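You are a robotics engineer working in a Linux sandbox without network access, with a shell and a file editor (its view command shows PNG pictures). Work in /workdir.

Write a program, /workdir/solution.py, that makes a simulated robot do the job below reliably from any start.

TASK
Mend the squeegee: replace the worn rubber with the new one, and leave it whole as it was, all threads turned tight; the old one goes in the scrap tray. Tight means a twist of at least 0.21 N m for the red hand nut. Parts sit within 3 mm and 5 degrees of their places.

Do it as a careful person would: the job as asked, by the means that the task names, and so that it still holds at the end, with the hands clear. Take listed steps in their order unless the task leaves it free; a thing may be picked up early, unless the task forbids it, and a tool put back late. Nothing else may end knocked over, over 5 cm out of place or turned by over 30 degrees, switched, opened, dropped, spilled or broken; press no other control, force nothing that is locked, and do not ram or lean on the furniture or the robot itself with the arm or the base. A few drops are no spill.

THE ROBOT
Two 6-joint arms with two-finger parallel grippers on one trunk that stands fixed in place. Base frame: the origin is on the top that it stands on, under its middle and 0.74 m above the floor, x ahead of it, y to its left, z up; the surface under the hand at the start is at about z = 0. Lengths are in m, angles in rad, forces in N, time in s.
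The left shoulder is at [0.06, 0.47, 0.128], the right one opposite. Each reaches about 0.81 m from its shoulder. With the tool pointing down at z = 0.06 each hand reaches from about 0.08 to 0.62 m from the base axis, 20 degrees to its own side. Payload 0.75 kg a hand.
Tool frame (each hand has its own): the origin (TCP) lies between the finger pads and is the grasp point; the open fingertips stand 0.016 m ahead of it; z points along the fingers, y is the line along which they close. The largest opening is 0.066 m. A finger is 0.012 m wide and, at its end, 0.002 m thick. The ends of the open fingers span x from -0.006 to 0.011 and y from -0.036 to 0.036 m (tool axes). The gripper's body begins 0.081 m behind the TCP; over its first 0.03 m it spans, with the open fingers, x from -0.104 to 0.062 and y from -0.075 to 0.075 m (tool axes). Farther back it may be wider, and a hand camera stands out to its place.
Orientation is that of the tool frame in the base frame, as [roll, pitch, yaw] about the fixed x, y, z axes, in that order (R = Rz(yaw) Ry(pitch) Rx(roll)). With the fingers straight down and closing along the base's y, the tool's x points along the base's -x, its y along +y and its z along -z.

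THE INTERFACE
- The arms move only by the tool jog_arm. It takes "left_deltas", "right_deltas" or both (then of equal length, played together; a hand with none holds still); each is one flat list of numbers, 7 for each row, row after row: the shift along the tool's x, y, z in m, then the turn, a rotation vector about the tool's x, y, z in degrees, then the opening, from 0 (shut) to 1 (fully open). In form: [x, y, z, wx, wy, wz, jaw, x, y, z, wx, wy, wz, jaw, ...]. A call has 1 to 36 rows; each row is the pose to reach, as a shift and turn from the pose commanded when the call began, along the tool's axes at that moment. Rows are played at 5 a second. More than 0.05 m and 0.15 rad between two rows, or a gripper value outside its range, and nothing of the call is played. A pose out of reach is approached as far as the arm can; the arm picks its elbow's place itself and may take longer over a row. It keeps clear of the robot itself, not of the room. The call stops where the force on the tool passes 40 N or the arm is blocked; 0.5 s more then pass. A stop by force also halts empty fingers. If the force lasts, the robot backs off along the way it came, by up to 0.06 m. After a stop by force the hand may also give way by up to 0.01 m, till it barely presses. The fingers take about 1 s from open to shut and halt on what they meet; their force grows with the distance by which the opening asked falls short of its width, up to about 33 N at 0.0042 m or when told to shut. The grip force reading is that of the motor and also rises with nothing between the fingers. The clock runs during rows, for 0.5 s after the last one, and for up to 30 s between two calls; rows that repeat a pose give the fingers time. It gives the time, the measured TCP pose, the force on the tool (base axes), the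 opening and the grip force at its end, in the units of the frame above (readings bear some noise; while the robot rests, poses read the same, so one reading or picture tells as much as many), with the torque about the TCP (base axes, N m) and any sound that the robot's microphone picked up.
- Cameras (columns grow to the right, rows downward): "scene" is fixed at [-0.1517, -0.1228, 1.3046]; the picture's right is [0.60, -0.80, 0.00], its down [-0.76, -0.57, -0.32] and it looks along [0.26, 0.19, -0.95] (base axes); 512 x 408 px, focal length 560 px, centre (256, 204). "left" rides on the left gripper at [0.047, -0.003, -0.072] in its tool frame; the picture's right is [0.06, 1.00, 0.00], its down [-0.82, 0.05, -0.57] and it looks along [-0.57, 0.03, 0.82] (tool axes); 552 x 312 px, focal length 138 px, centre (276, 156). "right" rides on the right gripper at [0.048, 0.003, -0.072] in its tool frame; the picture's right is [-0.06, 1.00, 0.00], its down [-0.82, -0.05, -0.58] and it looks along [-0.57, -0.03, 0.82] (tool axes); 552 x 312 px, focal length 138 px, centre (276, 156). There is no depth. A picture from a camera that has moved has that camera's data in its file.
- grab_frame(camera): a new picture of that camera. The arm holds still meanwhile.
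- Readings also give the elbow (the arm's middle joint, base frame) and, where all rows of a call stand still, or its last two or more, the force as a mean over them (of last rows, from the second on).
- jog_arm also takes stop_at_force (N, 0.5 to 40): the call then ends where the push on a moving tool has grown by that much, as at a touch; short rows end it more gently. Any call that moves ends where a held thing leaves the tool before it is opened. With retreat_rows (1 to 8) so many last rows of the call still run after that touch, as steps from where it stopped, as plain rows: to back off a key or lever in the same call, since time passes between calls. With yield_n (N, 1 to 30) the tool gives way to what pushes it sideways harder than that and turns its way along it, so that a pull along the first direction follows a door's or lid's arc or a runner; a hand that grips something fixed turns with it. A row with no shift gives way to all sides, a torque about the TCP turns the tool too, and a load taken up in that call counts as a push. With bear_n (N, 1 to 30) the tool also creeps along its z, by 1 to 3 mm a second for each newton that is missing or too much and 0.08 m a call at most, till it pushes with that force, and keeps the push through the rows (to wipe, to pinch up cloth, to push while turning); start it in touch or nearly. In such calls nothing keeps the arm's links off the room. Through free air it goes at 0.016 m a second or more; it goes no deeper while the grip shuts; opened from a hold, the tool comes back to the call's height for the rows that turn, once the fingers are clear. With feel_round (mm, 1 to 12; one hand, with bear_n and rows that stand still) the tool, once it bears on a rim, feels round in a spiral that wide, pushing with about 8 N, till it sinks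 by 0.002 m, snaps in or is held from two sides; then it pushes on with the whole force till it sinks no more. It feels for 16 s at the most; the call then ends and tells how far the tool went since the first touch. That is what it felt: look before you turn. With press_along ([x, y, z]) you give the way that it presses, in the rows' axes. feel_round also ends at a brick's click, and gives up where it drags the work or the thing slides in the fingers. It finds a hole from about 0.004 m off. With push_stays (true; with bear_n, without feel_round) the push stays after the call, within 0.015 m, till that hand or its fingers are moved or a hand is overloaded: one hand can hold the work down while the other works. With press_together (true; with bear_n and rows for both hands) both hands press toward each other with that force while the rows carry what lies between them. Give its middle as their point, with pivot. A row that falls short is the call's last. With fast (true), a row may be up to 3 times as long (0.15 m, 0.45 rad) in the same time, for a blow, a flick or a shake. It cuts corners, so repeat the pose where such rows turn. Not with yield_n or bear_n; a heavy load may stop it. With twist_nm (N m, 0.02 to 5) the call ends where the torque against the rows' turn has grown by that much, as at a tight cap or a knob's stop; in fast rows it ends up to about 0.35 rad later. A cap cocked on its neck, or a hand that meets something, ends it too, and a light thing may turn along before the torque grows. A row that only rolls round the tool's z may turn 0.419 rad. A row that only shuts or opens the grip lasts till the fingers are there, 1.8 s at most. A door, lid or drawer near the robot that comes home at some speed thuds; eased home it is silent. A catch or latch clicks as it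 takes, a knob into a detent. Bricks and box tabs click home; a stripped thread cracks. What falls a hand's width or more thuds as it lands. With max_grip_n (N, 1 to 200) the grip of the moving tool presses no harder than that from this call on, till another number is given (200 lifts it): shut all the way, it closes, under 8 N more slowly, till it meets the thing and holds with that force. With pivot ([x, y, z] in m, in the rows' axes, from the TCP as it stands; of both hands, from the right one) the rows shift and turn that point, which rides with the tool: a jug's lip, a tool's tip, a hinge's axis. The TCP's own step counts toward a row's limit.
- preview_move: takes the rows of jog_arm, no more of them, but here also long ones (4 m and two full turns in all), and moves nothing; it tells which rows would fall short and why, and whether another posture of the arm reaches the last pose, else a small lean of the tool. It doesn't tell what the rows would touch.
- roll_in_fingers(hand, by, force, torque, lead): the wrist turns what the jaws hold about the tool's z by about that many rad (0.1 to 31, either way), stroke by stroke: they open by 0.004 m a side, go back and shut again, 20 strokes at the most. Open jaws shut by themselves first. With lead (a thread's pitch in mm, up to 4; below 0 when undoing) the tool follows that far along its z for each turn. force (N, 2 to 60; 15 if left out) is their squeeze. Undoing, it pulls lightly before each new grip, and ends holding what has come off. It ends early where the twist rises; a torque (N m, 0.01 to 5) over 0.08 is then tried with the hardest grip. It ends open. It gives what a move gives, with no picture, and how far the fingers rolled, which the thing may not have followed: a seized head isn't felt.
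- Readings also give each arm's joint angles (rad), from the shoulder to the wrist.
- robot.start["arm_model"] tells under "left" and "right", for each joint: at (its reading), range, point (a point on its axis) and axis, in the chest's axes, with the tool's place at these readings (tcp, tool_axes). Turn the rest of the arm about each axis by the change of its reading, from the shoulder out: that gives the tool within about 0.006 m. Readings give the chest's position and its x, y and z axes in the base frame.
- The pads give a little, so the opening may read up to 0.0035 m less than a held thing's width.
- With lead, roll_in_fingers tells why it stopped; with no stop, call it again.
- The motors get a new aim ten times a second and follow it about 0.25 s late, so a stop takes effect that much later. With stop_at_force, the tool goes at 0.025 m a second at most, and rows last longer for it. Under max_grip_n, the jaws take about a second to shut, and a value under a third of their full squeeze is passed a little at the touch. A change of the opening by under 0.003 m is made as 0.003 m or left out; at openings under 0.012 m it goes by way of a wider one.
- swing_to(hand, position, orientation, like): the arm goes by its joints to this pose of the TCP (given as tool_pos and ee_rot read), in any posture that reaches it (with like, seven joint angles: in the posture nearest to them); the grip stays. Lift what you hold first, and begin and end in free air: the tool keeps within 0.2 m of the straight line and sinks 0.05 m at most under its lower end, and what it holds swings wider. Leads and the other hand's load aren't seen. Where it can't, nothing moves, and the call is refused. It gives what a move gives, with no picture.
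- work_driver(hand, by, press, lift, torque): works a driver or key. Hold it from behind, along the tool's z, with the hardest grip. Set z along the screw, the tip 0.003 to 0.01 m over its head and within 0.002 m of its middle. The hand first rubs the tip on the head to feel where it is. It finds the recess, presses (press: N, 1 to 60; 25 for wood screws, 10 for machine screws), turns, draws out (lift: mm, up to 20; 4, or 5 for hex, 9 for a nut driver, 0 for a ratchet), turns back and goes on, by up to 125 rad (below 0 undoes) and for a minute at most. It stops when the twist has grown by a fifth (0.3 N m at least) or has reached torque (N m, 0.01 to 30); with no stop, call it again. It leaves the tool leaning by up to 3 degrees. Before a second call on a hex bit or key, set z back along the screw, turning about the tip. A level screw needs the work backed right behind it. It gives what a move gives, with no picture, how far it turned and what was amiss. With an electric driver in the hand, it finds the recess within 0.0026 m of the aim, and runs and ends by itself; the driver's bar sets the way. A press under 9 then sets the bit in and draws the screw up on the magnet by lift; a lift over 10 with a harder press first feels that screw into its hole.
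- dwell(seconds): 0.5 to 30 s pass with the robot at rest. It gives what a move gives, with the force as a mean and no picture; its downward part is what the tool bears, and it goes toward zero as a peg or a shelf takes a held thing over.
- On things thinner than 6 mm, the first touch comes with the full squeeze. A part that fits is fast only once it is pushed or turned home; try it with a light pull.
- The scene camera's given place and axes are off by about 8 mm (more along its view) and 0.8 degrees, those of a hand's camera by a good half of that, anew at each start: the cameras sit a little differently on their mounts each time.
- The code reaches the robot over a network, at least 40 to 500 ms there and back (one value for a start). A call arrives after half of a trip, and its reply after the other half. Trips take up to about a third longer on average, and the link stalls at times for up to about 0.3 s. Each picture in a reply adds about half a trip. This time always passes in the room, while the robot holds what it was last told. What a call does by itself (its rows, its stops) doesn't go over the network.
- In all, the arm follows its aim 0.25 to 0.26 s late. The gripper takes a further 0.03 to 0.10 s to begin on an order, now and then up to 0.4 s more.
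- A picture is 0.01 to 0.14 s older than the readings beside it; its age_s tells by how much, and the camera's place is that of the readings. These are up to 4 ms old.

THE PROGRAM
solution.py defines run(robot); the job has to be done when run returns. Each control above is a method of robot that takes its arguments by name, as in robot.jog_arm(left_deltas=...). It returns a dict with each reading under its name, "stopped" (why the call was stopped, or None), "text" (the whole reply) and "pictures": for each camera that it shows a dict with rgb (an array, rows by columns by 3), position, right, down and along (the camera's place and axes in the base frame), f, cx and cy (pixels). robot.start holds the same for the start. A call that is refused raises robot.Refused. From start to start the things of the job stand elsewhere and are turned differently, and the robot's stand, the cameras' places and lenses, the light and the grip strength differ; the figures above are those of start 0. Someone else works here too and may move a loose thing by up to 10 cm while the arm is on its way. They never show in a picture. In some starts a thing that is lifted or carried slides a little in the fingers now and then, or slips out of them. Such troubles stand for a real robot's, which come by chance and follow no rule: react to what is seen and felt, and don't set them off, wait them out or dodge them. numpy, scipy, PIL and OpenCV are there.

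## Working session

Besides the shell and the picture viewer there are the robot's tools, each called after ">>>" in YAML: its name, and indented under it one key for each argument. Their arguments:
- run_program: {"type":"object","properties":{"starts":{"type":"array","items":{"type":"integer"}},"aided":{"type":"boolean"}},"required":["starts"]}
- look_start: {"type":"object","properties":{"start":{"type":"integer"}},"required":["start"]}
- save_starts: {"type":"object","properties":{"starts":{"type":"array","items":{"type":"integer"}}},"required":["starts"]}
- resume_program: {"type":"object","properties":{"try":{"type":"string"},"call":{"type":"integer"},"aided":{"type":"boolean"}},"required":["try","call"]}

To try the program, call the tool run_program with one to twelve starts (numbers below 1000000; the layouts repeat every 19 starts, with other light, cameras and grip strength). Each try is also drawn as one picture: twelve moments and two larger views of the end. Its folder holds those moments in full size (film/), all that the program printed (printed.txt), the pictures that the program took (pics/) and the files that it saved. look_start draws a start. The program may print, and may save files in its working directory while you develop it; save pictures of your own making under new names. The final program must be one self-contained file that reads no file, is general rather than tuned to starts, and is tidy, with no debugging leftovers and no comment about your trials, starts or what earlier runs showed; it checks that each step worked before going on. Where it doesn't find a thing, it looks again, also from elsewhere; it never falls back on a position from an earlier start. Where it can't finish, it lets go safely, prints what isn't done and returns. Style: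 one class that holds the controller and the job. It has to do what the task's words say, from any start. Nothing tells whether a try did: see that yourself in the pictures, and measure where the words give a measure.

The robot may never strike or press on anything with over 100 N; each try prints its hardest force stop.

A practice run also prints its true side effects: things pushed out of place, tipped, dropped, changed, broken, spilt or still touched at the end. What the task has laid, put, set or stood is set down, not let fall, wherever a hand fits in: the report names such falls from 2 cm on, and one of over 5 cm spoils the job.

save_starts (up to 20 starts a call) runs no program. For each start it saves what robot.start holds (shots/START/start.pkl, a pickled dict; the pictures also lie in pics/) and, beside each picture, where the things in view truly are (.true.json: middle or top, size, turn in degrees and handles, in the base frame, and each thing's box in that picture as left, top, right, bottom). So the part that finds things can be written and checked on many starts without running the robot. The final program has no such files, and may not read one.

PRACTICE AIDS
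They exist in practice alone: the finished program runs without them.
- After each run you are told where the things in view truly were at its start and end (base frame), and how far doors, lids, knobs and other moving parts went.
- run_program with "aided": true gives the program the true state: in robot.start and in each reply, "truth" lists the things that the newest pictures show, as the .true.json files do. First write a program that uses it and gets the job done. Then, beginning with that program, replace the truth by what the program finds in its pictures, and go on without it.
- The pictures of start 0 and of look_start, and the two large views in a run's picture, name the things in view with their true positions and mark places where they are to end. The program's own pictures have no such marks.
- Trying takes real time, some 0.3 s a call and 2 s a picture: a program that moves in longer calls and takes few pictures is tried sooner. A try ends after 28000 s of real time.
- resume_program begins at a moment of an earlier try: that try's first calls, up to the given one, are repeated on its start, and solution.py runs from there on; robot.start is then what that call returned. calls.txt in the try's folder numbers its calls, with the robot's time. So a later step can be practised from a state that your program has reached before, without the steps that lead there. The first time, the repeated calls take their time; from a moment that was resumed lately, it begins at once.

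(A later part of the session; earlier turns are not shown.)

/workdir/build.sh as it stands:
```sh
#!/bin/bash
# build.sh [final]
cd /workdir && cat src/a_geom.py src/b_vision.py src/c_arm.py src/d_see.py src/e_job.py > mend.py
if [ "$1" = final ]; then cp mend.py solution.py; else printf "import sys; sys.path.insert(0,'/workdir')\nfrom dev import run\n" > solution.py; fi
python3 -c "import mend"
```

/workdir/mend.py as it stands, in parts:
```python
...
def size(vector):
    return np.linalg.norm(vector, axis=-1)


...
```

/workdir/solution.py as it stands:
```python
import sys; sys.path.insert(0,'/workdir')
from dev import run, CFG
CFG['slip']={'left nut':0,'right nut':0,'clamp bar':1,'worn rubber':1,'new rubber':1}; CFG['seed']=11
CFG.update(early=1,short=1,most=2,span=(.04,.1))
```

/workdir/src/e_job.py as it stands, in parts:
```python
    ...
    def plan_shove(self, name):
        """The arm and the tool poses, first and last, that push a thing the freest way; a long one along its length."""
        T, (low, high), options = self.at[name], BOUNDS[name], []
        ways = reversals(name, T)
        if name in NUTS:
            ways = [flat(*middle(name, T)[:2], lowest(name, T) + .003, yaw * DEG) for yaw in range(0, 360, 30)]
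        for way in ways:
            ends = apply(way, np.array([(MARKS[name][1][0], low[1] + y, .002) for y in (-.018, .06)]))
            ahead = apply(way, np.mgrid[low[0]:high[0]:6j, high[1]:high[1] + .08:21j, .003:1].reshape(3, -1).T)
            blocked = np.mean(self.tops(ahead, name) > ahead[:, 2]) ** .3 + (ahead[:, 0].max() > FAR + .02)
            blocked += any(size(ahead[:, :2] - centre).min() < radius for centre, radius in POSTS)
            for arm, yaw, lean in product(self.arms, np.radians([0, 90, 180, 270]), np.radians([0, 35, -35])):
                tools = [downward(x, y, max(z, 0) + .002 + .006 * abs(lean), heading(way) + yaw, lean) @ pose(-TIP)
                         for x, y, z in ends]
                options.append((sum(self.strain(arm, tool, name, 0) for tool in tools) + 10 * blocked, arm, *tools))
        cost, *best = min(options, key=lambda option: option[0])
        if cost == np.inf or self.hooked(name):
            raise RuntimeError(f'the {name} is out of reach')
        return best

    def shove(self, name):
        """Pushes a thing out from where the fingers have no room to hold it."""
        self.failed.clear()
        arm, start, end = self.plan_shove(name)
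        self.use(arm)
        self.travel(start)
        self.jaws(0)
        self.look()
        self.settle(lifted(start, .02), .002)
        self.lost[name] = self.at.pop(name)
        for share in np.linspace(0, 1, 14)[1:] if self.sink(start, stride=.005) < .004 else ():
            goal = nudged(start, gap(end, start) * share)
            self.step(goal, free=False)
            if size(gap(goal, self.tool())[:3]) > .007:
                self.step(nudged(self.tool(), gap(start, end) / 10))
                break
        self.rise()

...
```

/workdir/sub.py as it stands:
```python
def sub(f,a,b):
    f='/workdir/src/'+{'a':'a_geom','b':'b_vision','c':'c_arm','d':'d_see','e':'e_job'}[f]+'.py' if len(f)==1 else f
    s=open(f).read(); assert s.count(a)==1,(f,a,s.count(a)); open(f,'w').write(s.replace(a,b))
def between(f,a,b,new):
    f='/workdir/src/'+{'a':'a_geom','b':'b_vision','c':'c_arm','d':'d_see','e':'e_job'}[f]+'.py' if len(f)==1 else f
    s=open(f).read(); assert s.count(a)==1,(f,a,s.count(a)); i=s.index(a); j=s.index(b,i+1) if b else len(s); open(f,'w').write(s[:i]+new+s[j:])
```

```bash
cd /workdir && cat src/c_arm.py
```

```text
# The robot.

SIDES = {'left': 1, 'right': -1}
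JOINTS = [0, 1, 3, 4, 5, 6]                         # the third reading belongs to no joint
SLACK = np.array([3.5, 9, 6, 2.5, 1.5, 5]) * 1e-3   # how far each joint's aim must lead before it moves
WOBBLE = np.array([.0009] * 3 + [.004] * 3)         # the part of the hand's error that changes from place to place
OPEN, WRIST = .0659, 2.9                            # the widest opening, and how far the wrist rolls either way
STRAIGHT = .2                                       # the elbow's reading when the arm is stretched out
PLAY = .014                                         # how much wider than a thing the fingers come down on it
CRUISE = .088                                       # at this height the hand clears the squeegee
POSTS = [((0, 0), .05), ((.06, .47), .1), ((.06, -.47), .1)]        # middle and radius of the robot's three feet
TIP = np.array([3.85, 0, 12.3]) * MM
FINGER_EDGES = np.array([[[8.7, 2.05, 12.3], [17, 20.1, -28.7]], [[8.7, 0, 12.3], [-1, .1, 12.3]],
                         [[-1, .1, 12.3], [-17.95, 4.83, -33.7]]]) * MM
SLIDE = np.array([4 * MM, .7 * MM, 3 * MM, DEG, 5 * DEG, DEG])      # how a held thing may have shifted, in tool axes
LEVER = np.array([1, 1, 1, .05, .05, .05])                          # weighs a turn against a shift
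AROUND = np.array([(0, 0, 0)] + [spin((0, 0, k * 72 * DEG))[:, 0] * r for r in (.003, .008) for k in range(5)])
CLEAR = .75                                                         # a match of this merit leaves no doubt


class Mender:
    """Controls the two arms, one at a time, and does the job. A step that fails raises RuntimeError."""

    def __init__(self, robot):
        self.robot, self.now = robot, robot.start
        self.arms = [self.new_arm(name, side, robot.start) for name, side in SIDES.items()]
        # For each arm: joint offsets, a shift and a wobble. Last: shift and turn of the frame that the cradle defines.
        spread = np.r_[.015, .01, .01, .04, .025, .055, [.003] * 3, [.0007] * 3, [.004] * 3]
        self.error, self.doubt = np.zeros(33), np.diag(np.r_[spread, spread, 1e-4, 1e-4, 1e-4] ** 2)
        self.anchor = np.array([.25, 0, 0])
        self.at = {}            # poses of the things that are known; that of the held one is in the tool frame
        self.lost = {}          # where things that have to be found again were last seen
        self.booked = {}        # table room kept free for a thing
        self.failed = []        # tool poses at which the last grasps went wrong
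        self.gripped = None     # what the fingers are shut on
        self.held = None        # the same, once it is lifted
        self.girth = 0.0        # how wide that is between the fingers
        for self.arm in self.arms:
            self.observe(self.error_map(self.arm, self.joints())[:3], np.zeros(3), np.eye(3) * .005 ** 2)

    @staticmethod
    def new_arm(name, side, start):
        """An arm's model and state. The right arm's joints are counted the way of the left one's."""
        model, sense = start['arm_model'][name], np.array([side, 1, 1, side, 1, side])
        zero, axes, points, limits = (np.array(model[key])[JOINTS] for key in ('at', 'axis', 'point', 'range'))
        tool = pose(model['tcp'], Rotation.from_matrix(np.transpose(model['tool_axes'])).as_matrix())
        return SimpleNamespace(name=name, side=side, sense=sense, zero=sense * zero, axes=sense[:, None] * axes,
                               points=points, limits=limits, tool=tool, chest=pose(start['chest position']),
                               foot=points[0, :2], first=15 * (side < 0), jaw=1.0, lead=np.zeros(6), way=np.zeros(6),
                               slack=SLACK.copy(), mount=None, blind=None, eye=np.eye(4), parked=False)

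    # Where the hand is

    def reading(self, key):
        return self.now[f'{self.arm.name}_{key}']

    def read_pose(self):
        return pose(self.reading('tool_pos'), Rotation.from_euler('xyz', self.reading('ee_rot')).as_matrix())

    @staticmethod
    def forward(arm, angles):
        """The tool's pose as the motors would read it, and its Jacobian."""
        T, axes, points = arm.chest, [], []
        for angle, axis, point in zip(angles - arm.zero, arm.axes, arm.points):
            axes.append(T[:3, :3] @ axis)
            points.append(apply(T, point))
            R = spin(axes[-1] * angle)
            T = pose(points[-1] - R @ points[-1], R) @ T
        T = T @ arm.tool
        return T, np.hstack([np.cross(axes, T[:3, 3] - np.array(points)), axes]).T

    def inverse(self, arm, T, angles):
        """The joint angles near these that give a read pose, with the elbow bent."""
        for _ in range(25):
            reached, J = self.forward(arm, angles)
            miss = gap(T, reached)
            if abs(miss).max() < 1e-5 and angles[2] > STRAIGHT + .03:
                return angles
            change = np.linalg.solve(J.T @ J + 1e-7 * np.eye(6), J.T @ miss)
            angles = angles + change * .4 / max(.4, abs(change).max())
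        raise RuntimeError('a pose is out of reach')

    def joints(self):
        """The joint angles that fit the read pose; the read ones, if the arm is too straight to tell."""
        angles = self.arm.sense * np.array(self.reading('joint angles'))[JOINTS]
        with suppress(RuntimeError):
            return self.inverse(self.arm, self.read_pose(), angles)
        return angles

    def error_map(self, arm, angles):
        """How the filter's state moves the true tool away from the read one."""
        T, J = self.forward(arm, angles)
        H = np.zeros((6, 33))
        H[:, arm.first:arm.first + 15] = np.c_[J, np.eye(6)[:, :3], np.eye(6)]
        H[:2, 30:32] = np.eye(2)
        H[:, 32] = np.r_[np.cross((0, 0, 1), T[:3, 3] - self.anchor), 0, 0, 1]
        return H

    def observe(self, H, surprise, noise):
        gain = self.doubt @ H.T @ np.linalg.inv(H @ self.doubt @ H.T + noise)
        self.error, self.doubt = self.error + gain @ surprise, self.doubt - gain @ H @ self.doubt

    def tool(self):
        return nudged(self.read_pose(), self.error_map(self.arm, self.joints()) @ self.error)

    def aim(self, arm, T, angles):
        """Joint readings at which the tool truly is at T."""
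        for _ in range(2):
            angles = self.inverse(arm, nudged(T, -self.error_map(arm, angles) @ self.error), angles)
        return angles

    def posture(self, arm, T):
        """As aim, but with the elbow up and all joints within their range."""
        out = (T[:3, 3] - .2 * T[:3, 2])[:2] - arm.foot
        angles = np.array([-np.arctan2(out[1], out[0]), .2, 1.4, 0, 1.4, 0])
        across = self.forward(arm, angles)[0][:3, 0]
        angles[5] = np.arctan2(across @ T[:3, 1], across @ T[:3, 0])
        angles = self.aim(arm, T, angles)
        angles[5] = (angles[5] + np.pi) % (2 * np.pi) - np.pi
        if (angles < arm.limits[:, 0] + .03).any() or (angles > arm.limits[:, 1] - .03).any():
            raise RuntimeError('a pose is beyond the joints')
        return angles

    def reaches(self, T):
        with suppress(RuntimeError):
            return self.posture(self.arm, T) is not None
        return False

    def feasible(self, goal):
        """The goal, or else the first pose that the arm can take on the way from there to an easy one."""
        out = goal[:2, 3] - self.arm.foot
        easy = self.facing(self.arm.foot + .35 * out / size(out), goal[2, 3])
        poses = (nudged(goal, gap(easy, goal) * share) for share in (0, .04, .08, .15, .3, .6))
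        return next(filter(self.reaches, poses), easy)

    # Moving

    def send(self, rows, **options):
        self.arm.parked = False
        deltas = [float(value) for row in rows for value in (*row, self.arm.jaw)]
        self.now = self.robot.jog_arm(**{f'{self.arm.name}_deltas': deltas}, **options)
        stopped = self.now['stopped']
        if stopped:
            self.arm.lead = np.zeros(6)
        if self.held and not self.grips():
            name, self.held, self.gripped = self.held, None, None
            self.lost[name] = self.tool() @ self.at.pop(name)
            raise RuntimeError(f'the {name} slipped out of the fingers')
        if stopped and 'twist_nm' not in options:
            raise RuntimeError(stopped)

    def play(self, aims):
        """Takes the arm through these joint aims, of which the first is the present one."""
        poses = [self.forward(self.arm, aims[0])[0]]
        for before, after in zip(aims, aims[1:] + aims[-1:]):
            move = gap(self.forward(self.arm, after)[0], poses[-1])
            parts = int(max(size(move[:3]) / .04, size(move[3:]) / .125)) + 1
            poses += [self.forward(self.arm, angles)[0] for angles in np.linspace(before, after, parts + 1)[1:]]
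        for k in range(0, len(poses) - 1, 20):
            moves = [gap(inv(poses[k]) @ T, np.eye(4)) for T in poses[k + 1:k + 21]]
            self.send([(*move[:3], *np.degrees(move[3:])) for move in moves])

    def step(self, goal, share=1.0, free=True):
        """One straight move towards the goal, each joint's aim leading by the slack of its friction."""
        arm, here, start = self.arm, self.tool(), self.joints()
        goal = nudged(here, gap(goal, here) * share) if share < 1 else goal
        end = self.posture(arm, goal)
        swing = np.arccos(np.clip(here[:3, 2] @ goal[:3, 2], -1, 1))
        motion = np.r_[goal[:3, 3] - here[:3, 3], np.cross(here[:3, 2], goal[:3, 2]) / np.sinc(swing / np.pi)]
        count = int(max(size(motion[:3]) / .027, (abs(end - start)[[0, 3, 5]].sum() + size(motion[3:])) / .1)) + 1
        way_points, angles = [], start
        for k in range(1, count):
            with suppress(RuntimeError):
                angles = self.aim(arm, nudged(here, motion * k / count), angles)
                way_points.append(np.r_[angles[:5], start[5] + (end[5] - start[5]) * k / count])
        lead, aims = arm.lead, [start + arm.lead]
        for before, after in zip([start] + way_points, way_points + [end]):
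            way = np.sign(after - before) * (abs(after - before) > np.array([5, 5, 5, 10, 10, 15]) * 1e-4)
            lead = np.where(way != 0, way * np.maximum(arm.slack, way * lead), lead)
            aims.append(after + lead)
        self.play(aims)
        reached = self.joints()
        lead = aims[-1] - reached
        if free:
            moved = (way * (reached - start) > 1.5e-3) | (abs(after - before) > .01)
            learnt = np.clip(arm.slack + .15 * (way * lead - arm.slack), .6 * SLACK, 1.8 * SLACK)
            arm.slack = np.where(moved & (way * arm.way < 0) & (count == 1), learnt, arm.slack)
            lead = np.where(moved, way * arm.slack, np.clip(lead, -2.5 * arm.slack, 2.5 * arm.slack))
            arm.way = np.where(moved, way, arm.way)
        arm.lead = lead

    def settle(self, goal, tolerance=.001):
        for k in range(7):
            miss = gap(goal, self.tool())
            if size(miss[:3]) < tolerance and size(miss[3:]) < 12 * tolerance:
                return
            self.step(goal, share=.7 if k else 1)

    def aloft(self, T):
        """The tool pose, raised till hand and load clear all that lies on the table."""
        top = max([STUD_TOP + .02 * bool(self.lost)]
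                  + [apply(U, CORNERS[name])[:, 2].max() for name, U in self.at.items() if name != self.held])
        bottom = apply(T, skin(OPEN))[:, 2].min()
        if self.held:
            bottom = min(bottom, lowest(self.held, T @ self.at[self.held]))
        return lifted(T, max(0, CRUISE - T[2, 3], top + .012 - bottom))

    def rise(self):
        """Goes straight up till hand and load are clear; where the arm cannot, it draws in for the last of the way."""
        here = self.tool()
        climb = self.aloft(here)[2, 3] - here[2, 3]
        for height in np.arange(climb, .005, -.01):
            if self.reaches(lifted(here, height + .003)):
                self.step(lifted(here, height))
                climb -= height
                break
        if climb > .005:
            self.step(self.feasible(self.aloft(self.tool())))

    def travel(self, goal):
        """Goes up, across and to the goal, or to a safe height over it. A long load is turned where it has room."""
        self.rise()
        here, goal = self.tool(), self.feasible(self.aloft(goal))
        if self.held and self.held not in NUTS and abs(gap(goal, here)[5]) > 25 * DEG:
            height = max(here[2, 3], goal[2, 3])
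            places = [np.array([x, self.arm.side * y, height]) for x in (.2, .24) for y in np.arange(0, .31, .05)]
            place = min(places, key=lambda p: size(p - here[:3, 3]) + size(p - goal[:3, 3]) / 2)
            self.step(pose(place, here[:3, :3]))
            self.step(pose(place, goal[:3, :3]))
        self.step(goal)

    def sink(self, goal, depth=0.0, stride=.002):
        """Feels its way down till it is this deep under the goal or something bears the hand. Gives the height left."""
        height, owed, forces = self.tool()[2, 3] - goal[2, 3], 0, [2]
        for _ in range(60):
            if height < .0006 - depth:
                break
            asked = min(stride, height + depth + .0003)
            self.step(lifted(goal, height - asked), free=False)
            done = height - (self.tool()[2, 3] - goal[2, 3])
            height, force = height - done, self.reading('ft_force')[2]
            owed = np.clip(asked - done, 0, asked) + (owed if done < asked / 2 else 0)
            if owed > .006 or (owed > .0025 and force > np.median(forces) + 4.5):
                break
            if done > asked / 2:
                forces.append(force)
        return height

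    def roll(self, to, lead=0.0, pace=.4, **options):
        """Rolls the wrist to this angle along a thread of this lead. Gives the angle rolled, clockwise from above."""
        arm, start = self.arm, self.joints()
        count = int(abs(start[5] - to) / pace) + 1
        angles = np.r_[1:count + 1, count] * (start[5] - to) / count
        advances = lead * angles / (2 * np.pi)
        aim = self.inverse(arm, self.read_pose() @ pose((0, 0, advances[-1])), start) + arm.lead
        aim[5] += to - start[5]
        self.send([(0, 0, advance, 0, 0, np.degrees(angle)) for advance, angle in zip(advances, angles)], **options)
        if not self.now['stopped']:
            arm.lead = aim - self.joints()
        return start[5] - self.joints()[5]

    def jaws(self, width, **options):
        """Moves the fingers. Before they let go, the arm stops pushing, so that it does not jump."""
        arm = self.arm
        if self.gripped:
            self.play([self.joints() + arm.lead, self.joints()])
            arm.lead = np.zeros(6)
        aim = self.joints() + arm.lead
        arm.jaw, self.gripped = min(1.0, width / OPEN), None
        self.send([(0,) * 6] * 3, **options)
        arm.lead = aim - self.joints()

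    def grips(self):
        return -.005 < self.reading('width') - self.girth < .003

    def park(self):
        if not self.arm.parked:
            self.travel(downward(.28, .38 * self.arm.side, .25))
            self.arm.parked = True

    def use(self, arm):
        """Makes this arm the working one, with the other out of its way."""
        for self.arm in self.arms:
            if self.arm is not arm:
                self.park()
        self.arm = arm

    def nearest_arm(self, point):
        return min(self.arms, key=lambda arm: size(point[:2] - arm.foot))

    def facing(self, point, height):
        """The tool over a point, with its camera towards the shoulder."""
        out = point[:2] - self.arm.foot
        return downward(*point[:2], height, np.arctan2(out[1], out[0]))
```

```bash
cd /workdir && cat src/d_see.py; cat sum.sh lg.sh probe.sh stress.sh; ls runs | tail -40
```

```text
    # Seeing

    def picture(self):
        return self.robot.grab_frame(camera=self.arm.name)['pictures'][self.arm.name]

    def calibrate(self):
        """Finds where the camera sits on the hand from the open fingers, which stay dark in all its pictures."""
        greys = [self.robot.start['pictures'][self.arm.name]['rgb'].mean(2)]
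        self.jaws(OPEN)
        for x, y, yaw in ((.3, .3, 0), (.25, .2, -1), (.3, .4, .5), (.3, .25, -.5)):
            self.travel(downward(x, y * self.arm.side, .25, yaw * self.arm.side))
            picture = self.picture()
            greys.append(picture['rgb'].mean(2))
            if len(greys) > 2 and self.fit_mount(picture, np.max(greys, 0).astype(np.float32)):
                return
        raise RuntimeError(f'the {self.arm.name} camera does not show its fingers')

    def fit_mount(self, picture, grey):
        axes = Rotation.from_matrix(np.transpose([picture[key] for key in ('right', 'down', 'along')])).as_matrix()
        given = inv(self.read_pose()) @ pose(picture['position'], axes)
        marks = [(a + t * (b - a), b - a, -side if k else side) for side in (1, -1)
                 for k, (a, b) in enumerate((FINGER_EDGES + (0, self.reading('width') / 2, 0)) * (1, side, 1))
                 for t in (np.linspace(.3, .7, 3) if k == 1 else np.linspace(.12, .92, 14))]
        points, ways, outward = map(np.array, zip(*marks))

        def pixels(motion=np.zeros(6), shift=0):
            camera = dict(T=nudged(given, motion), f=picture['f'], c=(picture['cx'], picture['cy']))
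            return project(camera, points + shift)

        tangent = pixels(shift=ways * 1e-3) - pixels()
        normal = tangent[:, ::-1] * (1, -1) * (outward / size(tangent))[:, None]
        shifts = np.mgrid[-14:15:2, -10:11:2, -14:15:2].reshape(3, -1).T * MM
        tried, soft = pixels(shift=-shifts[:, None]), cv2.GaussianBlur(grey, (0, 0), 1.5)
        contrast = (sample(soft, tried + 3 * normal) - sample(soft, tried - 3 * normal)).sum(1)
        motion = np.r_[shifts[contrast.argmax()], 0, 0, 0]
        for reach in (7, 4, 3):
            offsets = np.arange(-reach, reach + .01, .25)
            line = sample(grey, pixels(motion)[:, None] + offsets[:, None] * normal[:, None])
            rise = line[:, 8:] - line[:, :-8]
            weight = np.clip(rise - rise.max(1)[:, None] / 2, 0, None) + 1e-9
            edge, clear = pixels(motion) + normal * (weight @ offsets[4:-4] / weight.sum(1))[:, None], rise.max(1) > 30
            motion = least_squares(lambda m: np.r_[((pixels(m) - edge) * normal).sum(1) * clear / .3, m / .006],
                                   motion, loss='soft_l1', x_scale=1e-3).x
        self.arm.mount = nudged(given, motion)
        self.arm.blind = cv2.dilate((grey < .55 * np.percentile(grey, 80)).astype(np.float32), np.ones((5, 5)))
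        return np.mean(clear & (abs(((pixels(motion) - edge) * normal).sum(1)) < .5)) > .8

    def snap(self):
        """A new view. The farther the hand has come, the less of its last wobble is left."""
        picture, arm = self.picture(), self.arm
        keep = np.exp(-.1 - size(gap(self.read_pose(), arm.eye) * LEVER) / .08)
        arm.eye, wobble = self.read_pose(), arm.first + np.arange(9, 15)
        self.error[wobble] *= keep
        self.doubt[wobble] *= keep
        self.doubt[:, wobble] *= keep
        self.doubt[wobble, wobble] += (1 - keep ** 2) * WOBBLE ** 2
        return dict(T=self.tool() @ arm.mount, f=picture['f'], c=np.array([picture['cx'], picture['cy']]),
                    rgb=picture['rgb'].astype(np.float32), blind=arm.blind)

    def place(self, name):
        return self.tool() @ self.at[name] if name == self.held else self.at[name]

    def solids(self, name, T):
        """A thing's model at this pose; rubber gives in the grip."""
        if name == 'clamp bar' and abs(T[2, 0]) > .7:
            return bar_on_edge(np.sign(T[2, 0]))
        if name == self.gripped and 'rubber' in name and self.girth > .04:
            return rubber(MARKS[name][0], self.reading('width') / MM + .5)
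        return SHAPES[name]

    def scan(self, view, pixels, skipped=None):
        """Depth and stuff of the known things that lie on the table, at these pixels."""
        return cast(view, pixels, [dict(T=T, solids=SHAPES[name]) for name, T in self.at.items()
                                   if name not in (self.held, skipped)])

    def tops(self, points, skipped=None):
        """How high the known things reach at these places."""
        above = dict(T=downward(0, 0, 100), f=100, c=np.zeros(2))
        return np.maximum(0, 100 - self.scan(above, project(above, points), skipped)[0])

    def rest(self, name, T):
        """The pose in which a level thing comes to lie when it is let down on what is there."""
        plane, heights = footprint(name) + (0, 0, 1), self.tops(apply(T, footprint(name)), name)
        across, along, level = linprog(plane.mean(0), -plane, -heights, bounds=(None, None)).x
        return flat(*T[:2, 3], level, heading(T)) @ pose(rotation=spin(np.arctan([along, -across, 0])))

    def match(self, view, loose, guesses=(), only=None):
        """Fits the known and the guessed things, or only one, to a view.

        For each, 'share' is how much of its outline shows, and 'sure' the lesser of that along it and across it.
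        """
        tool, H = self.tool(), self.error_map(self.arm, self.joints())
        places = {name: self.place(name) for name in self.at} | dict(guesses)
        loose = {'cradle': leeway(0), self.held: SLIDE / 8} | loose
        bodies = [dict(T=T, solids=self.solids(name, T), held=name == self.held, traced=only in (None, name),
                       axes=tool[:3, :3] if name == self.held else spin((0, 0, heading(T))),
                       leeway=loose.get(name, leeway(.8, .4))) for name, T in places.items()]
        hand = dict(T=tool, solids=fingers(self.reading('width')), held=True, traced=False, axes=np.eye(3),
                    leeway=leeway(0))
        found = fit(dict(view, T=tool @ self.arm.mount), bodies + [hand], H @ self.doubt @ H.T, tool[:3, 3])
        result = SimpleNamespace(found=found, H=H, places=places, loose=loose,
                                 share=dict.fromkeys(places, 0), sure=dict.fromkeys(places, 0))
        for k, name in enumerate(places if found else ()):
            good, lengthwise = (found[key][found['who'] == k] for key in ('good', 'lengthwise'))
            places[name] = found['bodies'][k]['T']
            result.share[name] = good.sum() / (len(good) + 4)
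            result.sure[name] = min(good[part].sum() / (part.sum() + 2) for part in (lengthwise, ~lengthwise))
        return result

    def adopt(self, result):
        """Learns the hand's error and the things' places from a match."""
        if max(result.share.values()) < .4:
            return
        before = result.H @ self.doubt @ result.H.T
        gain = self.doubt @ result.H.T @ np.linalg.inv(before)
        self.error = self.error + gain @ result.found['error']
        self.doubt = self.doubt + gain @ (result.found['covariance'] - before) @ gain.T
        for name, T in result.places.items():
            if result.share[name] > (.4 if name in result.loose else .7):
                self.at[name] = inv(self.tool()) @ T if name == self.held else T

    def look(self, loose=()):
        result = self.match(self.snap(), dict(loose))
        self.adopt(result)
        return result

    def lookout(self, point, height, yaw=None):
        """Brings the camera over a point, or as near to it as is easy; if asked, with its wide way along a thing."""
        out = point[:2] - self.arm.foot
        point = self.arm.foot + out * np.clip(size(out) + min(.02, (height - CRUISE) / 3), .2, .5) / size(out)
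        point[0] = np.clip(point[0], .14, FAR + height / 3)
        goal = self.facing(point, height)
        if yaw is not None:
            goal = downward(*point, height, heading(goal) + (yaw - heading(goal) + np.pi / 2) % np.pi - np.pi / 2)
        self.travel(goal)

    def find_squeegee(self):
        """Finds the squeegee with the working hand, and learns from it how that hand errs."""
        seats = {'cradle': np.eye(4), 'handle': np.eye(4), **SEATS}
        del seats['new rubber']
        for x, y in ((.25, .05), (.3, .2), (.18, -.1), (.35, 0), (.2, .3)):
            self.lookout(np.array([x, y * self.arm.side]), .24)
            view, state, tries = self.snap(), (self.error, self.doubt, self.anchor), []
            for seen in [T for guess in search(view, MARKS['handle'], 0) for T in reversals('handle', guess)]:
                cradle = self.at.get('cradle', seen)
                if 'cradle' not in self.at:
                    self.anchor, self.doubt = seen[:3, 3], self.doubt + np.diag(np.r_[np.zeros(30), .03, .03, .1] ** 2)
                H = self.error_map(self.arm, self.joints())
                H[:3] += np.cross(H[3:].T, seen[:3, 3] - self.tool()[:3, 3]).T
                self.observe(H[[0, 1, 5]], gap(cradle, seen)[[0, 1, 5]], np.diag([.004, .004, 3 * DEG]) ** 2)
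                result = self.match(view, {}, {name: cradle @ T for name, T in seats.items()})
                if abs(gap(cradle, seen)[5]) < 20 * DEG:
                    merit = np.mean([result.share[name] for name in ('cradle', 'worn rubber', *NUTS)])
                    tries.append((merit, result, (self.error, self.doubt, self.anchor)))
                self.error, self.doubt, self.anchor = state
            merit, result, state = max(tries, key=lambda t: t[0], default=(0, None, None))
            if merit > .45:
                self.error, self.doubt, self.anchor = state
                self.at = result.places | self.at
                self.adopt(result)
                break
        else:
            raise RuntimeError('the squeegee is nowhere to be seen')
        near = apply(self.at['cradle'], np.array([.02, .03 * self.arm.side, 0]))
        self.lookout(near, .17)
        self.look()
        over = lifted(self.tool(), -.04)
        for roll in (-1, 1):
            self.travel(over @ flat(0, 0, 0, roll))
            result = self.look()
        if result.share['cradle'] < .5:
            raise RuntimeError('the squeegee does not look as expected')

    @staticmethod
    def freedom(name, T):
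        """How far a thing may be from where it seems: only sideways if it lies flat on the table or its seat."""
        if (size(T[:2, 2]) < .02 and lowest(name, T) < .001) or (name == 'clamp bar' and size(T[:2, 0]) < .02):
            return leeway(2, 1.5)
        if size(T[:2, 2]) < .02 and abs(T[2, 3] - SEATS[name][2, 3]) < .0002:
            return leeway(.7, .4)
        return leeway(2, 8, 3, 8) if name in NUTS else leeway(2, 1.5, 3, 2, 3)

    def guesses(self, view, name):
        """Poses for a thing: on the studs, and where its colour shows, on the table or on top of known things."""
        rows, columns = view['blind'].shape
        stuff = self.scan(view, np.mgrid[1:columns:2, 1:rows:2].T.reshape(-1, 2))[1].reshape(rows // 2, -1)
        known = cv2.resize((stuff == STUFFS.index(MARKS[name][0])).astype(np.float32), (columns, rows))
        view = dict(view, blind=np.maximum(view['blind'], cv2.dilate(known, np.ones((3, 3)))))
        if name == 'tray':
            yield from search(view, MARKS[name], 0)
            return
        seat = self.at['handle'] @ SEATS[name]
        if size(gap(seat, view['T'])[:2]) < .2:
            yield from (seat @ pose((0, 0, lift), spin((0, -lean * DEG, 0))) for lift, lean in HANGS[name in NUTS])
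        for level in (0, .015, .03, .045):
            for seen in search(view, MARKS[name], level):
                lying = self.rest(name, seen)
                lift = middle(name, lying)[2] - MARKS[name][1][2]
                for T in [seen] * (level == 0) + [lying] * int(lift > .002 and abs(lift - level) < .012):
                    if name in NUTS:
                        attitudes = ATTITUDES if size(gap(T, view['T'])[:3]) < .21 else ATTITUDES[:2]
                        yield from (tipped(name, T, angle * DEG, yaw * DEG) for angle, yaw in attitudes)
                    elif name == 'clamp bar':
                        yield min(reversals(name, T), key=lambda U: abs(gap(U, self.at['handle'])[5]))
                    else:
                        yield from reversals(name, T)
        if name == 'clamp bar':
            yield from self.edge_guesses(view)

    def edge_guesses(self, view):
        """Poses for the bar standing on a narrow side, having toppled away from the studs."""
        handle, spine = self.at['handle'], np.outer(np.linspace(-.1, .1, 21), (0, 1, 0))
        for level in (0, .02, .029):
            for seen in search(view, MARKS['bar on edge'], level):
                T = min(seen, seen @ flat(0, 0, 0, np.pi), key=lambda U: abs(gap(U, handle)[5]))
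                floor, away = np.median(self.tops(apply(T, spine), 'clamp bar')), np.sign(gap(T, handle)[:3] @ T[:3, 0])
                if abs(floor - level) < .01:
                    yield lifted(T, floor - level) @ pose((-away * .006, 0, .015), spin((0, away * np.pi / 2, 0)))

    def weigh(self, view, name, T, scale=1, alone=True):
        """Matches a thing from this pose on. The merit is the share of its outline that shows, less what is odd."""
        freedom = self.freedom(name, T)
        result = self.match(view, {name: scale * freedom}, {name: T}, name if alone else None)
        result.T = result.places[name]
        top = apply(result.T, footprint(name)[::7] + (0, 0, BOUNDS[name][1, 2] / 2))
        buried, sunk = np.mean(self.tops(top, name) > top[:, 2] + .003), -lowest(name, result.T)
        odd = .06 * (freedom[2] > 0) + 2 * max(0, buried - .2) + 50 * max(0, sunk - .004)
        result.merit = (result.share[name] + result.sure[name]) / 2 - odd
        return result

    def identify(self, view, name, T):
        """The best match for a thing in a view, at this pose or wherever its colour shows."""
        poses = reversals(name, T) if 'rubber' in name else [T]
        if name in NUTS:
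            poses.append(tipped(name, T, np.pi - tilt(T), np.arctan2(-T[1, 2], -T[0, 2])))
        results = [self.weigh(view, name, U) for U in poses]
        for guess in self.guesses(view, name) if max(result.merit for result in results) < CLEAR else ():
            results.append(self.weigh(view, name, guess, 2))
            if CLEAR > results[-1].merit > .3:
                results.append(self.weigh(view, name, results[-1].T))
            if results[-1].merit > CLEAR + .1:
                break
        return self.weigh(view, name, max(results, key=lambda result: result.merit).T, alone=False)

    def regard(self, name, T, height):
        """Looks down on a pose with the nearer hand, each time from a little elsewhere, and identifies the thing."""
        self.use(self.nearest_arm(T[:3, 3]))
        if self.arm.jaw < 1:
            self.rise()
            self.jaws(OPEN)
        aside = np.r_[RANDOM.uniform(-.1, .1, 2) * height, 0]
        yaw = None if height < .12 else heading(T) + RANDOM.uniform(-.15, .15)
        self.lookout(middle(name, T) + aside, height, yaw)
        return self.identify(self.snap(), name, self.lost.get(name, T))

    def confirm(self, name, T):
        """Tells whether a thing shows clearly from close by. One that does not lie flat must do so twice alike."""
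        for height in (.09, .1, .09) if name in NUTS else (.16, .19, .15):
            self.lost[name] = T
            result = self.regard(name, T, height)
            if result.merit < .25:
                return False
            moved = size(middle(name, result.T) - middle(name, T))
            if result.merit > .55 and moved < (.008 if result.loose[name][2] else .02 if name in NUTS else .05):
                self.adopt(result)
                del self.lost[name]
                return True
            T = result.T
        return False

    def find(self, name):
        """Looks for a thing where it was last seen, then sweeps the table from there on."""
        last = self.at.pop(name, self.lost.get(name))
        if last is not None and self.confirm(name, last):
            return
        stops = [flat(x, y * side, 0, np.pi / 2) for x, y in ((.27, .07), (.27, .25), (.27, .43), (.14, .16))
                 for side in (1, -1)]
        stops.sort(key=lambda stop: size(gap(stop, self.tool() if last is None else last)[:2]))
        for stop in [last] * (last is not None) + stops:
            hint = self.regard(name, stop, .18 if name in NUTS else .26)
            if hint.merit > (.1 if name in NUTS else .3) and self.confirm(name, hint.T):
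                return
        raise RuntimeError(f'the {name} is nowhere to be seen')
#!/bin/bash
for d in /workdir/runs/$1_*; do echo "== $(basename $d) $(grep -c . $d/calls.txt)"; grep -h "TROUBLE\|STOP\|SHOVE\|Traceback\|Not done" $d/dev.txt | grep -v "torque grew\|STOP INJ\|held thing left" | cut -c1-130; done
#!/bin/bash
grep -h "STEP\|FAIL\|TROUBLE\|AT \|plan\|identify\|INJECT \|STOP\|Traceback\|Error\|SLID" /workdir/runs/$1*/dev.txt | grep -v "STOP INJ\|INJECTED slip$\|'play', 'send'" | cut -c1-${2:-165}
#!/bin/bash
# probe.sh run k "steps python"
cd /workdir && ./build.sh && cat > solution.py <<END
import sys; sys.path.insert(0,'/workdir')
import dev
from dev import *
def run(robot):
    def go():
        d=dev.resumed(robot,'$1',$2); d.girth=getattr(d,'girth',0); d.failed=[]
        $3
    dev.run(robot,go)
END
python3 -c "
import replay; print('call', replay.load('$1',$2).n)"
#!/bin/bash
# stress.sh nut bar rubber seed [more python]
cd /workdir && ./build.sh && cat > solution.py <<END
import sys; sys.path.insert(0,'/workdir')
from dev import run, CFG
CFG['slip']={'left nut':$1,'right nut':$1,'clamp bar':$2,'worn rubber':$3,'new rubber':$3}; CFG['seed']=$4
CFG.update($5)
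END
041_start1009
041_start1010
041_start1011
042_start1002
042_start312
042_start313
042_start314
042_start315
042_start316
042_start317
042_start318
042_start319
042_start320
042_start321
042_start322
044_start312
044_start323
044_start324
044_start325
044_start326
044_start327
044_start328
044_start329
044_start330
044_start332
044_start333
044_start388
045_start312
046_start500
046_start501
046_start502
046_start503
046_start504
046_start505
046_start506
046_start507
046_start508
046_start509
046_start510
046_start511
```

```bash
cd /workdir && grep -n "SHOVE\|TROUBLE\|STEP\|AT \|INJECT " runs/046_start509/dev.txt | cut -c1-190 | head -70; sed -n 1,200p dev.py
```

```text
1:#0 t=0 STEP survey
14:#31 t=52 STEP make_room
18:  AT new rubber [ 388.3 -334.1    4.5] yaw 68 tilt 0 | true [ 394. -336.    5.] yaw 68 tilt 0
23:  AT tray [257.7 287.6  15. ] yaw 17 tilt 0 | true [257. 283.  15.] yaw 18 tilt 0
24:#48 t=99 STEP take_off left nut
61:  AT left nut [119.7 199.3   8. ] yaw 180 tilt 0 | true [119. 192.  15.] yaw -19 tilt 2
62:#140 t=240 STEP take_off right nut
99:  AT right nut [ 181.  -198.5    8. ] yaw 180 tilt 0 | true [ 184. -205.   15.] yaw -22 tilt 1
100:#230 t=379 STEP take_off clamp bar
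111:INJECT clamp bar #264 at [224.9  12.6  92.5] width 0.0
114:TROUBLE take off clamp bar: the clamp bar slipped out of the fingers
115:#265 t=417 STEP take_off clamp bar
118:  AT clamp bar [277.8   2.3  35. ] yaw -0 tilt 0 | true [279.  -2.  35.] yaw 0 tilt 0
129:INJECT clamp bar #308 at [228.1  14.1  90.7] width 0.0
132:TROUBLE take off clamp bar: the clamp bar slipped out of the fingers
133:#310 t=490 STEP take_off clamp bar
136:  AT clamp bar [277.9   3.1  35. ] yaw -0 tilt 0 | true [280.  -1.  35.] yaw 0 tilt 0
150:  AT clamp bar [159.2  -0.8   6. ] yaw 0 tilt 0 | true [162.  -5.  15.] yaw 1 tilt 1
151:#360 t=559 STEP scrap worn rubber
153:  AT tray [258.  287.4  15. ] yaw 17 tilt 0 | true [257. 283.  15.] yaw 18 tilt 0
165:INJECT worn rubber #403 at [270.3  -0.3  92. ] width 0.0
168:TROUBLE scrap worn rubber: the worn rubber slipped out of the fingers
169:#405 t=613 STEP scrap worn rubber
171:  AT tray [257.6 287.3  15. ] yaw 17 tilt 0 | true [257. 283.  15.] yaw 18 tilt 0
174:  AT worn rubber [265.8   2.7  39.6] yaw -0 tilt 13 | true [268.  -1.  40.] yaw 0 tilt 13
176:  AT worn rubber [265.3   2.8  40.2] yaw -0 tilt 14 | true [268.  -1.  40.] yaw 0 tilt 13
185:INJECT worn rubber #437 at [264.6  75.8  96.1] width 0.0
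188:TROUBLE scrap worn rubber: the worn rubber slipped out of the fingers
189:#438 t=659 STEP scrap worn rubber
191:  AT tray [257.5 287.3  15. ] yaw 17 tilt 0
194:  AT worn rubber [216.3  20.    4.5] yaw -179 tilt 0
196:  AT worn rubber [216.2  20.3   4.5] yaw -179 tilt 0
204:  #448 plan SHOVE worn rubber
209:  AT worn rubber [216.3 -47.5   4.5] yaw 180 tilt 0
217:  #478 plan SHOVE worn rubber
222:  AT worn rubber [216.6  21.1   4.5] yaw -179 tilt 0 | true [219.  16.   5.] yaw 1 tilt 180
230:  #506 plan SHOVE worn rubber
235:  AT worn rubber [217.5 -46.4   4.5] yaw 179 tilt 0 | true [221. -51.   5.] yaw 0 tilt 180
243:  #535 plan SHOVE worn rubber
248:  AT worn rubber [217.   19.7   4.5] yaw -179 tilt 0 | true [220.  15.   5.] yaw 1 tilt 180
256:  #566 plan SHOVE worn rubber
261:  AT worn rubber [217.6 -48.4   4.5] yaw 179 tilt 0 | true [221. -53.   5.] yaw 0 tilt 180
269:  #594 plan SHOVE worn rubber
274:  AT worn rubber [219.1  19.5   4.5] yaw 180 tilt 0
282:  #624 plan SHOVE worn rubber
287:  AT worn rubber [218.4 -49.4   4.5] yaw 178 tilt 0 | true [222. -54.   5.] yaw -1 tilt 180
295:TROUBLE scrap worn rubber: the fingers met something beside the worn rubber
296:#666 t=1158 STEP scrap worn rubber
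298:  AT tray [257.8 287.5  15. ] yaw 17 tilt 0 | true [257. 283.  15.] yaw 18 tilt 0
300:  AT worn rubber [218.5 -49.4   4.5] yaw 178 tilt 0 | true [222. -54.   5.] yaw -1 tilt 180
302:  AT worn rubber [218.3 -49.3   4.5] yaw 178 tilt 0 | true [222. -54.   5.] yaw -1 tilt 180
310:TROUBLE scrap worn rubber: the fingers met something beside the worn rubber
311:#692 t=1212 STEP scrap worn rubber
313:  AT tray [257.9 287.6  15. ] yaw 17 tilt 0 | true [257. 283.  15.] yaw 18 tilt 0
315:  AT worn rubber [218.5 -49.3   4.5] yaw 178 tilt 0 | true [222. -54.   5.] yaw -1 tilt 180
317:  AT worn rubber [218.2 -49.3   4.5] yaw 178 tilt 0 | true [222. -54.   5.] yaw -1 tilt 180
321:  #703 plan SHOVE worn rubber
326:  AT worn rubber [221.4  16.1   4.5] yaw 179 tilt 0 | true [224.  11.   5.] yaw 0 tilt 180
334:  #733 plan SHOVE worn rubber
339:  AT worn rubber [219.7 -52.1   4.5] yaw 178 tilt 0 | true [223. -57.   5.] yaw -2 tilt 180
352:  AT tray [258.8 285.8  15. ] yaw 17 tilt 0 | true [259. 281.  15.] yaw 18 tilt 0
354:  AT worn rubber [261.3 285.2   9.2] yaw -163 tilt 0 | true [261. 281.   9.] yaw 18 tilt 180
355:  AT worn rubber [261.3 285.2   9.2] yaw -163 tilt 0 | true [261. 281.   9.] yaw 18 tilt 180
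356:#810 t=1422 STEP put_on new rubber
358:  AT new rubber [ 388.3 -332.7    4.5] yaw 68 tilt 0 | true [ 394. -336.    5.] yaw 68 tilt 0
365:INJECT new rubber #831 at [ 393.7 -331.4   90.7] width 0.0
368:TROUBLE put on new rubber: the new rubber slipped out of the fingers
369:#833 t=1456 STEP put_on new rubber
372:  AT new rubber [ 389.  -331.1    4.5] yaw 67 tilt 0 | true [ 395. -335.    5.] yaw 68 tilt 0
374:  AT new rubber [ 388.9 -331.4    4.5] yaw 67 tilt 0 | true [ 395. -335.    5.] yaw 68 tilt 0
import pickle, time, traceback, sys, os
import mend
from mend import *
np.set_printoptions(suppress=True,linewidth=200,precision=1)
TRUE={'new rubber':'new rubber','worn rubber':'worn rubber','clamp bar':'clamp bar','left nut':'red hand nut','right nut':'red hand nut','tray':'scrap tray','handle':'squeegee handle'}
def draw(view,e,sc=2):
    im=cv2.resize(view['rgb'].clip(0,255).astype(np.uint8)[:,:,::-1],None,fx=sc,fy=sc,interpolation=cv2.INTER_CUBIC)
    if e is not None:
        for u,g in zip(e['pixel'],e['good']): cv2.circle(im,tuple(((u*sc-.5)*8).astype(int)),10,(0,255,0) if g else (255,0,255),-1,cv2.LINE_AA,3)
    return im
def show(g): return '%s %s'%((g[:3]*1000).round(1),np.degrees(g[3:]).round(1))
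CFG=dict(slip={},count={},most=1,rng=np.random.default_rng(0))
class Proxy:
    def __init__(s,r): s.r=r; s.start=r.start; s.Refused=r.Refused; s.n=0; s.truth=None; s.trace=open('trace.txt','w',buffering=1)
    def jog_arm(s,**k):
        a='left' if 'left_deltas' in k else 'right'; d=np.array(k[a+'_deltas']); f=[]; fr=sys._getframe(2)
        s.n+=1; o=s.inject(a,d.reshape(-1,7)) or s.r.jog_arm(**k)
        while fr and len(f)<5:
            if fr.f_code.co_filename.endswith('mend.py') and fr.f_code.co_name not in('play','send'): f.append(fr.f_code.co_name)
            fr=fr.f_back
        lead=getattr(s,'m',None) and s.m.arm.lead*1000
        print('#%d t=%.1f %s %s rows %d %s %s jaw %.2f -> %s %s F%s M%s w%.1f q%s lead%s %s'%(s.n,o['t'],a[0],'<'.join(f[:3]),len(d)//7,(d[-7:-4]*1000).round(1),d[-4:-1].round(1),d[-1],np.array(o[a+'_tool_pos'])*1000,np.degrees(o[a+'_ee_rot']).round(1),o[a+'_ft_force'],o[a+'_moment'],o[a+'_width']*1000,o[a+'_joint angles'],lead,'REACH' if 'out of reach' in o['text'] else ''),file=s.trace)
        if o['stopped']: print('  #%d STOP'%s.n,o['stopped'][:110])
        for l in o['text'].split('\n'):
            if 'sound' in l or 'heard' in l or 'microph' in l: print('  #%d'%s.n,l)
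        return o
    def inject(s,a,rows):
        m=getattr(s,'m',None)
        if not(m and m.held and CFG['slip'].get(m.held,0)) or CFG['count'].get(m.held,0)>=CFG['most']: return None
        d=np.diff(np.vstack([np.zeros(7),rows]),axis=0)
        if CFG.get('early'):
            if getattr(s,'carry',None) is not m.carry: s.carry=m.carry; s.path=0; s.when=CFG['rng'].uniform(*CFG.get('span',(.04,.2))) if CFG['rng'].random()<CFG['slip'][m.held] else 1e9
            run=s.path+np.cumsum(size(d[:,:3])); s.path=run[-1]; hit=np.flatnonzero(run>s.when)
        else:
            h=CFG['slip'][m.held]*(.002+1.5*size(d[:,:3])+.1*DEG*size(d[:,3:6])); hit=np.flatnonzero(CFG['rng'].random(len(h))<h)
        if not len(hit): return None
        i=hit[0]; CFG['count'][m.held]=CFG['count'].get(m.held,0)+1
        r=np.vstack([rows[:i+2],[rows[min(i+1,len(rows)-1)]]*3]); r[i:,6]=min(1,(m.reading('width')+.012)/OPEN)
        s.r.jog_arm(**{a+'_deltas':[float(v) for v in r.ravel()]}); s.n+=1
        o=dict(s.r.jog_arm(**{a+'_deltas':[0.]*7*3})); o['stopped']='INJECTED slip' if o[a+'_width']<.01 else None
        print('INJECT',m.held,'#%d'%s.n,'at',np.array(o[a+'_tool_pos'])*1000,'width',o[a+'_width'])
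        return o
    def grab_frame(s,**k):
        s.n+=1; o=s.r.grab_frame(**k); s.truth=o.get('truth'); return o
class Dev(Mender):
    def __init__(s,robot):
        super().__init__(Proxy(robot)); s.k=0; s.log=[]; s.robot.m=s
    def state(s): return {k:v for k,v in s.__dict__.items() if k not in('robot','log')}
    def snap(s):
        v=super().snap(); s.k+=1; s.j=0; s.view=v
        st=s.state(); st['now']={k:x for k,x in st['now'].items() if k not in('pictures','truth')}; st['view']=dict(v,rgb=v['rgb'].astype(np.uint8),blind=None); st['truth']=s.robot.truth; st['n']=s.robot.n
        st['arms']=[SimpleNamespace(**dict(a.__dict__,blind=None if a.blind is None else np.packbits(a.blind>.5))) for a in s.arms]; st['arm']=s.arms.index(s.arm); st['chest']=s.robot.start['chest position']
        pickle.dump(st,open('s%03d.pkl'%s.k,'wb'))
        return v
    def take(s,name):
        s.carry=object(); super().take(name)
    def put_on(s,name):
        if name in NUTS and CFG.get('short'): print('Not done: nuts (cut short)'); return
        super().put_on(name)
    def shove(s,name):
        print('  #%d plan SHOVE'%s.robot.n,name); super().shove(name)
    def match(s,view,loose,guesses=(),only=None):
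        r=super().match(view,loose,guesses,only); s.j+=1
        if getattr(s,'quiet',0): return r
        who=sys._getframe(1).f_code.co_name; who=sys._getframe(2).f_code.co_name if who=='look' else who
        print('  #%d v%03d.%d %s %s %s'%(s.robot.n,s.k,s.j,s.arm.name[0],who,show(r.found['error']) if r.found else None),' '.join('%s %.2f/%.2f'%(n[:4]+n[-1],r.share[n],r.sure[n]) for n in r.share if r.share[n] or n in loose))
        return r
    def fit_mount(s,*a):
        r=super().fit_mount(*a); print('mount',r,(s.arm.mount[:3,3]*1000)); return r
    def sink(s,goal,*a,**k):
        r=super().sink(goal,*a,**k); print('  #%d sink left %.1f'%(s.robot.n,r*1000),show(gap(s.tool(),goal)),s.reading('ft_force')); return r
    def tighten(s,drag):
        n=s.robot.n; r=super().tighten(drag); print('  #%d TIGHTEN drag %.2f twist %.2f last %.2f steps %d'%(s.robot.n,drag,r,s.reading('moment')[2]-drag,s.robot.n-n)); return r
    def see_nut(s,nut):
        r=super().see_nut(nut); print('    height %.1f'%(r*1000),s.reading('moment')[2]); return r
    def plan(s,name,goal):
        t=time.time(); a,g=super().plan(name,goal); W=a and s.at[name]@g
        print('  plan',name,'to',goal[:3,3]*1000,'tilt %.0f'%(tilt(goal)/DEG),a and '%s tip %s yaw %.0f lean %.0f'%(a.name,apply(g,TIP)*1000,heading(W)/DEG,np.arcsin(W[2,0])/DEG),'%.1fs'%(time.time()-t)); return a,g
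    def identify(s,view,name,T):
        s.quiet=True; t=time.time(); r=super().identify(view,name,T); s.quiet=False
        print('  #%d v%03d %s identify %s merit %.2f (%.2f/%.2f) fits %d %.0fs'%(s.robot.n,s.k,s.arm.name[0],name,r.merit,r.share[name],r.sure[name],s.j,time.time()-t),s.versus(name,r.T)); return r
    def versus(s,name,T):
        c=apply(T,BOUNDS[name].mean(0)); tr=[t for t in s.robot.truth or [] if t['name']==TRUE[name] and 'centre' in t]
        t=min(tr,key=lambda t:size(c-t['centre'])) if tr else None
        return '%s yaw %.0f tilt %.0f'%(c*1000,heading(T)/DEG,tilt(T)/DEG)+(' | true %s yaw %.0f tilt %.0f'%(np.array(t['centre'])*1000,t['yaw']+90,t['tilt']) if t else '')
    def find(s,name,*a):
        super().find(name,*a); s.tell(name)
    def check_grasp(s):
        G=s.at[s.held]; r=super().check_grasp(); d=gap(s.at[s.held],G)
        if size(d[:3])>.002 or size(d[3:])>.04: print('  #%d SLID'%s.robot.n,s.held,show(d))
        return r
    def tell(s,name):
        if name in s.at: print('  AT',name,s.versus(name,s.place(name)))
    def persist(s,step,*names):
        def wrapped(*n):
            print('#%d t=%.0f STEP'%(s.robot.n,s.now['t']),step.__name__,*n)
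            try: step(*n)
            except Exception as e:
                print('  #%d t=%.0f FAIL'%(s.robot.n,s.now['t']),[f.name for f in traceback.extract_tb(e.__traceback__)][1:],'' if isinstance(e,RuntimeError) else traceback.format_exc()); s.quiet=False; raise
            for x in n: s.tell(x)
        wrapped.__name__='TROUBLE '+step.__name__
        return super().persist(wrapped,*names)
def run(robot,go=None):
    CFG['rng']=np.random.default_rng(int(sum(p['rgb'].astype(float).sum() for p in list((robot.start.get('pictures') or {}).values())[:1]))+CFG.get('seed',0)); CFG['count']={}
    out=sys.stdout; f=open('dev.txt','w',buffering=1); sys.stdout=f
    try: go() if go else Dev(robot).mend()
    finally:
        sys.stdout=out; f.close()
        for l in open('dev.txt'):
            if l.startswith(('TROUBLE','Not done','The sq')) and 'slipped' not in l: print(l.strip()[:110])
        print('injected',CFG['count'],'twists',[l.split()[5] for l in open('dev.txt') if 'TIGHTEN' in l],'slips',sum('slipped' in l for l in open('dev.txt')))

def resumed(robot,run,k):
    """Dev object as it was at snapshot k of that run; resume at its call n."""
    import replay
    m=replay.load(run,k); d=Dev.__new__(Dev); d.__dict__.update({a:b for a,b in m.__dict__.items() if a not in('snap','truth','n','chest')}); d.robot=Proxy(robot); d.robot.n=m.n; d.robot.m=d; d.log=[]
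    return d
```

```bash
cd /workdir && cat > tmp/e1.py <<'END'
import sys; sys.path.insert(0,'/workdir')
from sub import *
sub('c', """        self.gripped = None     # what the fingers are shut on
""", """        self.pushed = (0, 0)    # how the last shove went over the table
        self.gripped = None     # what the fingers are shut on
""")
sub('e', """            blocked += any(size(ahead[:, :2] - centre).min() < radius for centre, radius in POSTS)
""", """            blocked += any(size(ahead[:, :2] - centre).min() < radius for centre, radius in POSTS)
            blocked += .3 * (way[:2, 1] @ self.pushed < -.05)
""")
sub('e', """        self.lost[name] = self.at.pop(name)
        for share in np.linspace(0, 1, 14)""", """        self.lost[name], self.pushed = self.at.pop(name), gap(end, start)[:2]
        for share in np.linspace(0, 1, 14)""")
sub('e', '''"""The arm and the tool poses, first and last, that push a thing the freest way; a long one along its length."""''',
 '''"""The arm and its first and last pose to push a thing the freest way, rather on than back; a long one endways."""''')
END
python3 tmp/e1.py; awk 'length>120' src/*.py; sed -n 186,204p runs/046_start509/dev.txt | cut -c1-150
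```

```text
        """The arm and its first and last pose to push a thing the freest way, rather on than back; a long one endways."""
  #437 STOP INJECTED slip
  #437 t=658 FAIL ['scrap', 'put', 'travel', 'step', 'play', 'send'] 
TROUBLE scrap worn rubber: the worn rubber slipped out of the fingers
#438 t=659 STEP scrap worn rubber
  #442 v104 l identify tray merit 0.97 (0.97/0.96) fits 2 2s [257.5 287.3  15. ] yaw 17 tilt 0
  AT tray [257.5 287.3  15. ] yaw 17 tilt 0
  #444 v105 l identify worn rubber merit 0.96 (0.96/0.96) fits 14 9s [214.9  19.9   4.5] yaw -179 tilt 0
  #446 v106 l identify worn rubber merit 0.96 (0.97/0.95) fits 3 2s [216.3  20.    4.5] yaw -179 tilt 0
  AT worn rubber [216.3  20.    4.5] yaw -179 tilt 0
  #448 v107 l identify worn rubber merit 0.97 (0.97/0.96) fits 3 1s [216.2  20.3   4.5] yaw -179 tilt 0
  AT worn rubber [216.2  20.3   4.5] yaw -179 tilt 0
  plan worn rubber to [268.9 290.9   4. ] tilt 0 None 4.4s
  plan worn rubber to [ 60. 180.   0.] tilt 0 None 6.4s
  plan worn rubber to [220.  20.   0.] tilt 0 None 7.3s
  plan worn rubber to [ 47.5 180.   10.6] tilt 55 None 3.2s
  plan worn rubber to [207.5  20.   10.6] tilt 55 None 3.9s
  plan worn rubber to [ 62.3 180.   30.3] tilt 55 None 5.5s
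  plan worn rubber to [222.3  20.   30.3] tilt 55 None 7.5s
  #448 plan SHOVE worn rubber
```

```bash
cd /workdir && python3 - <<'END'
import sys; sys.path.insert(0,'/workdir')
from sub import *
sub('e','''"""The arm and its first and last pose to push a thing the freest way, rather on than back; a long one endways."""''','''"""The arm and its first and last pose to push a thing the freest way, on rather than back; strips endways."""''')
END
awk 'length>120' src/*.py; ./probe.sh 046_start509 107 "d.pushed=(0,0); d.persist(d.scrap,'worn rubber')"
```

```text
call 448
```

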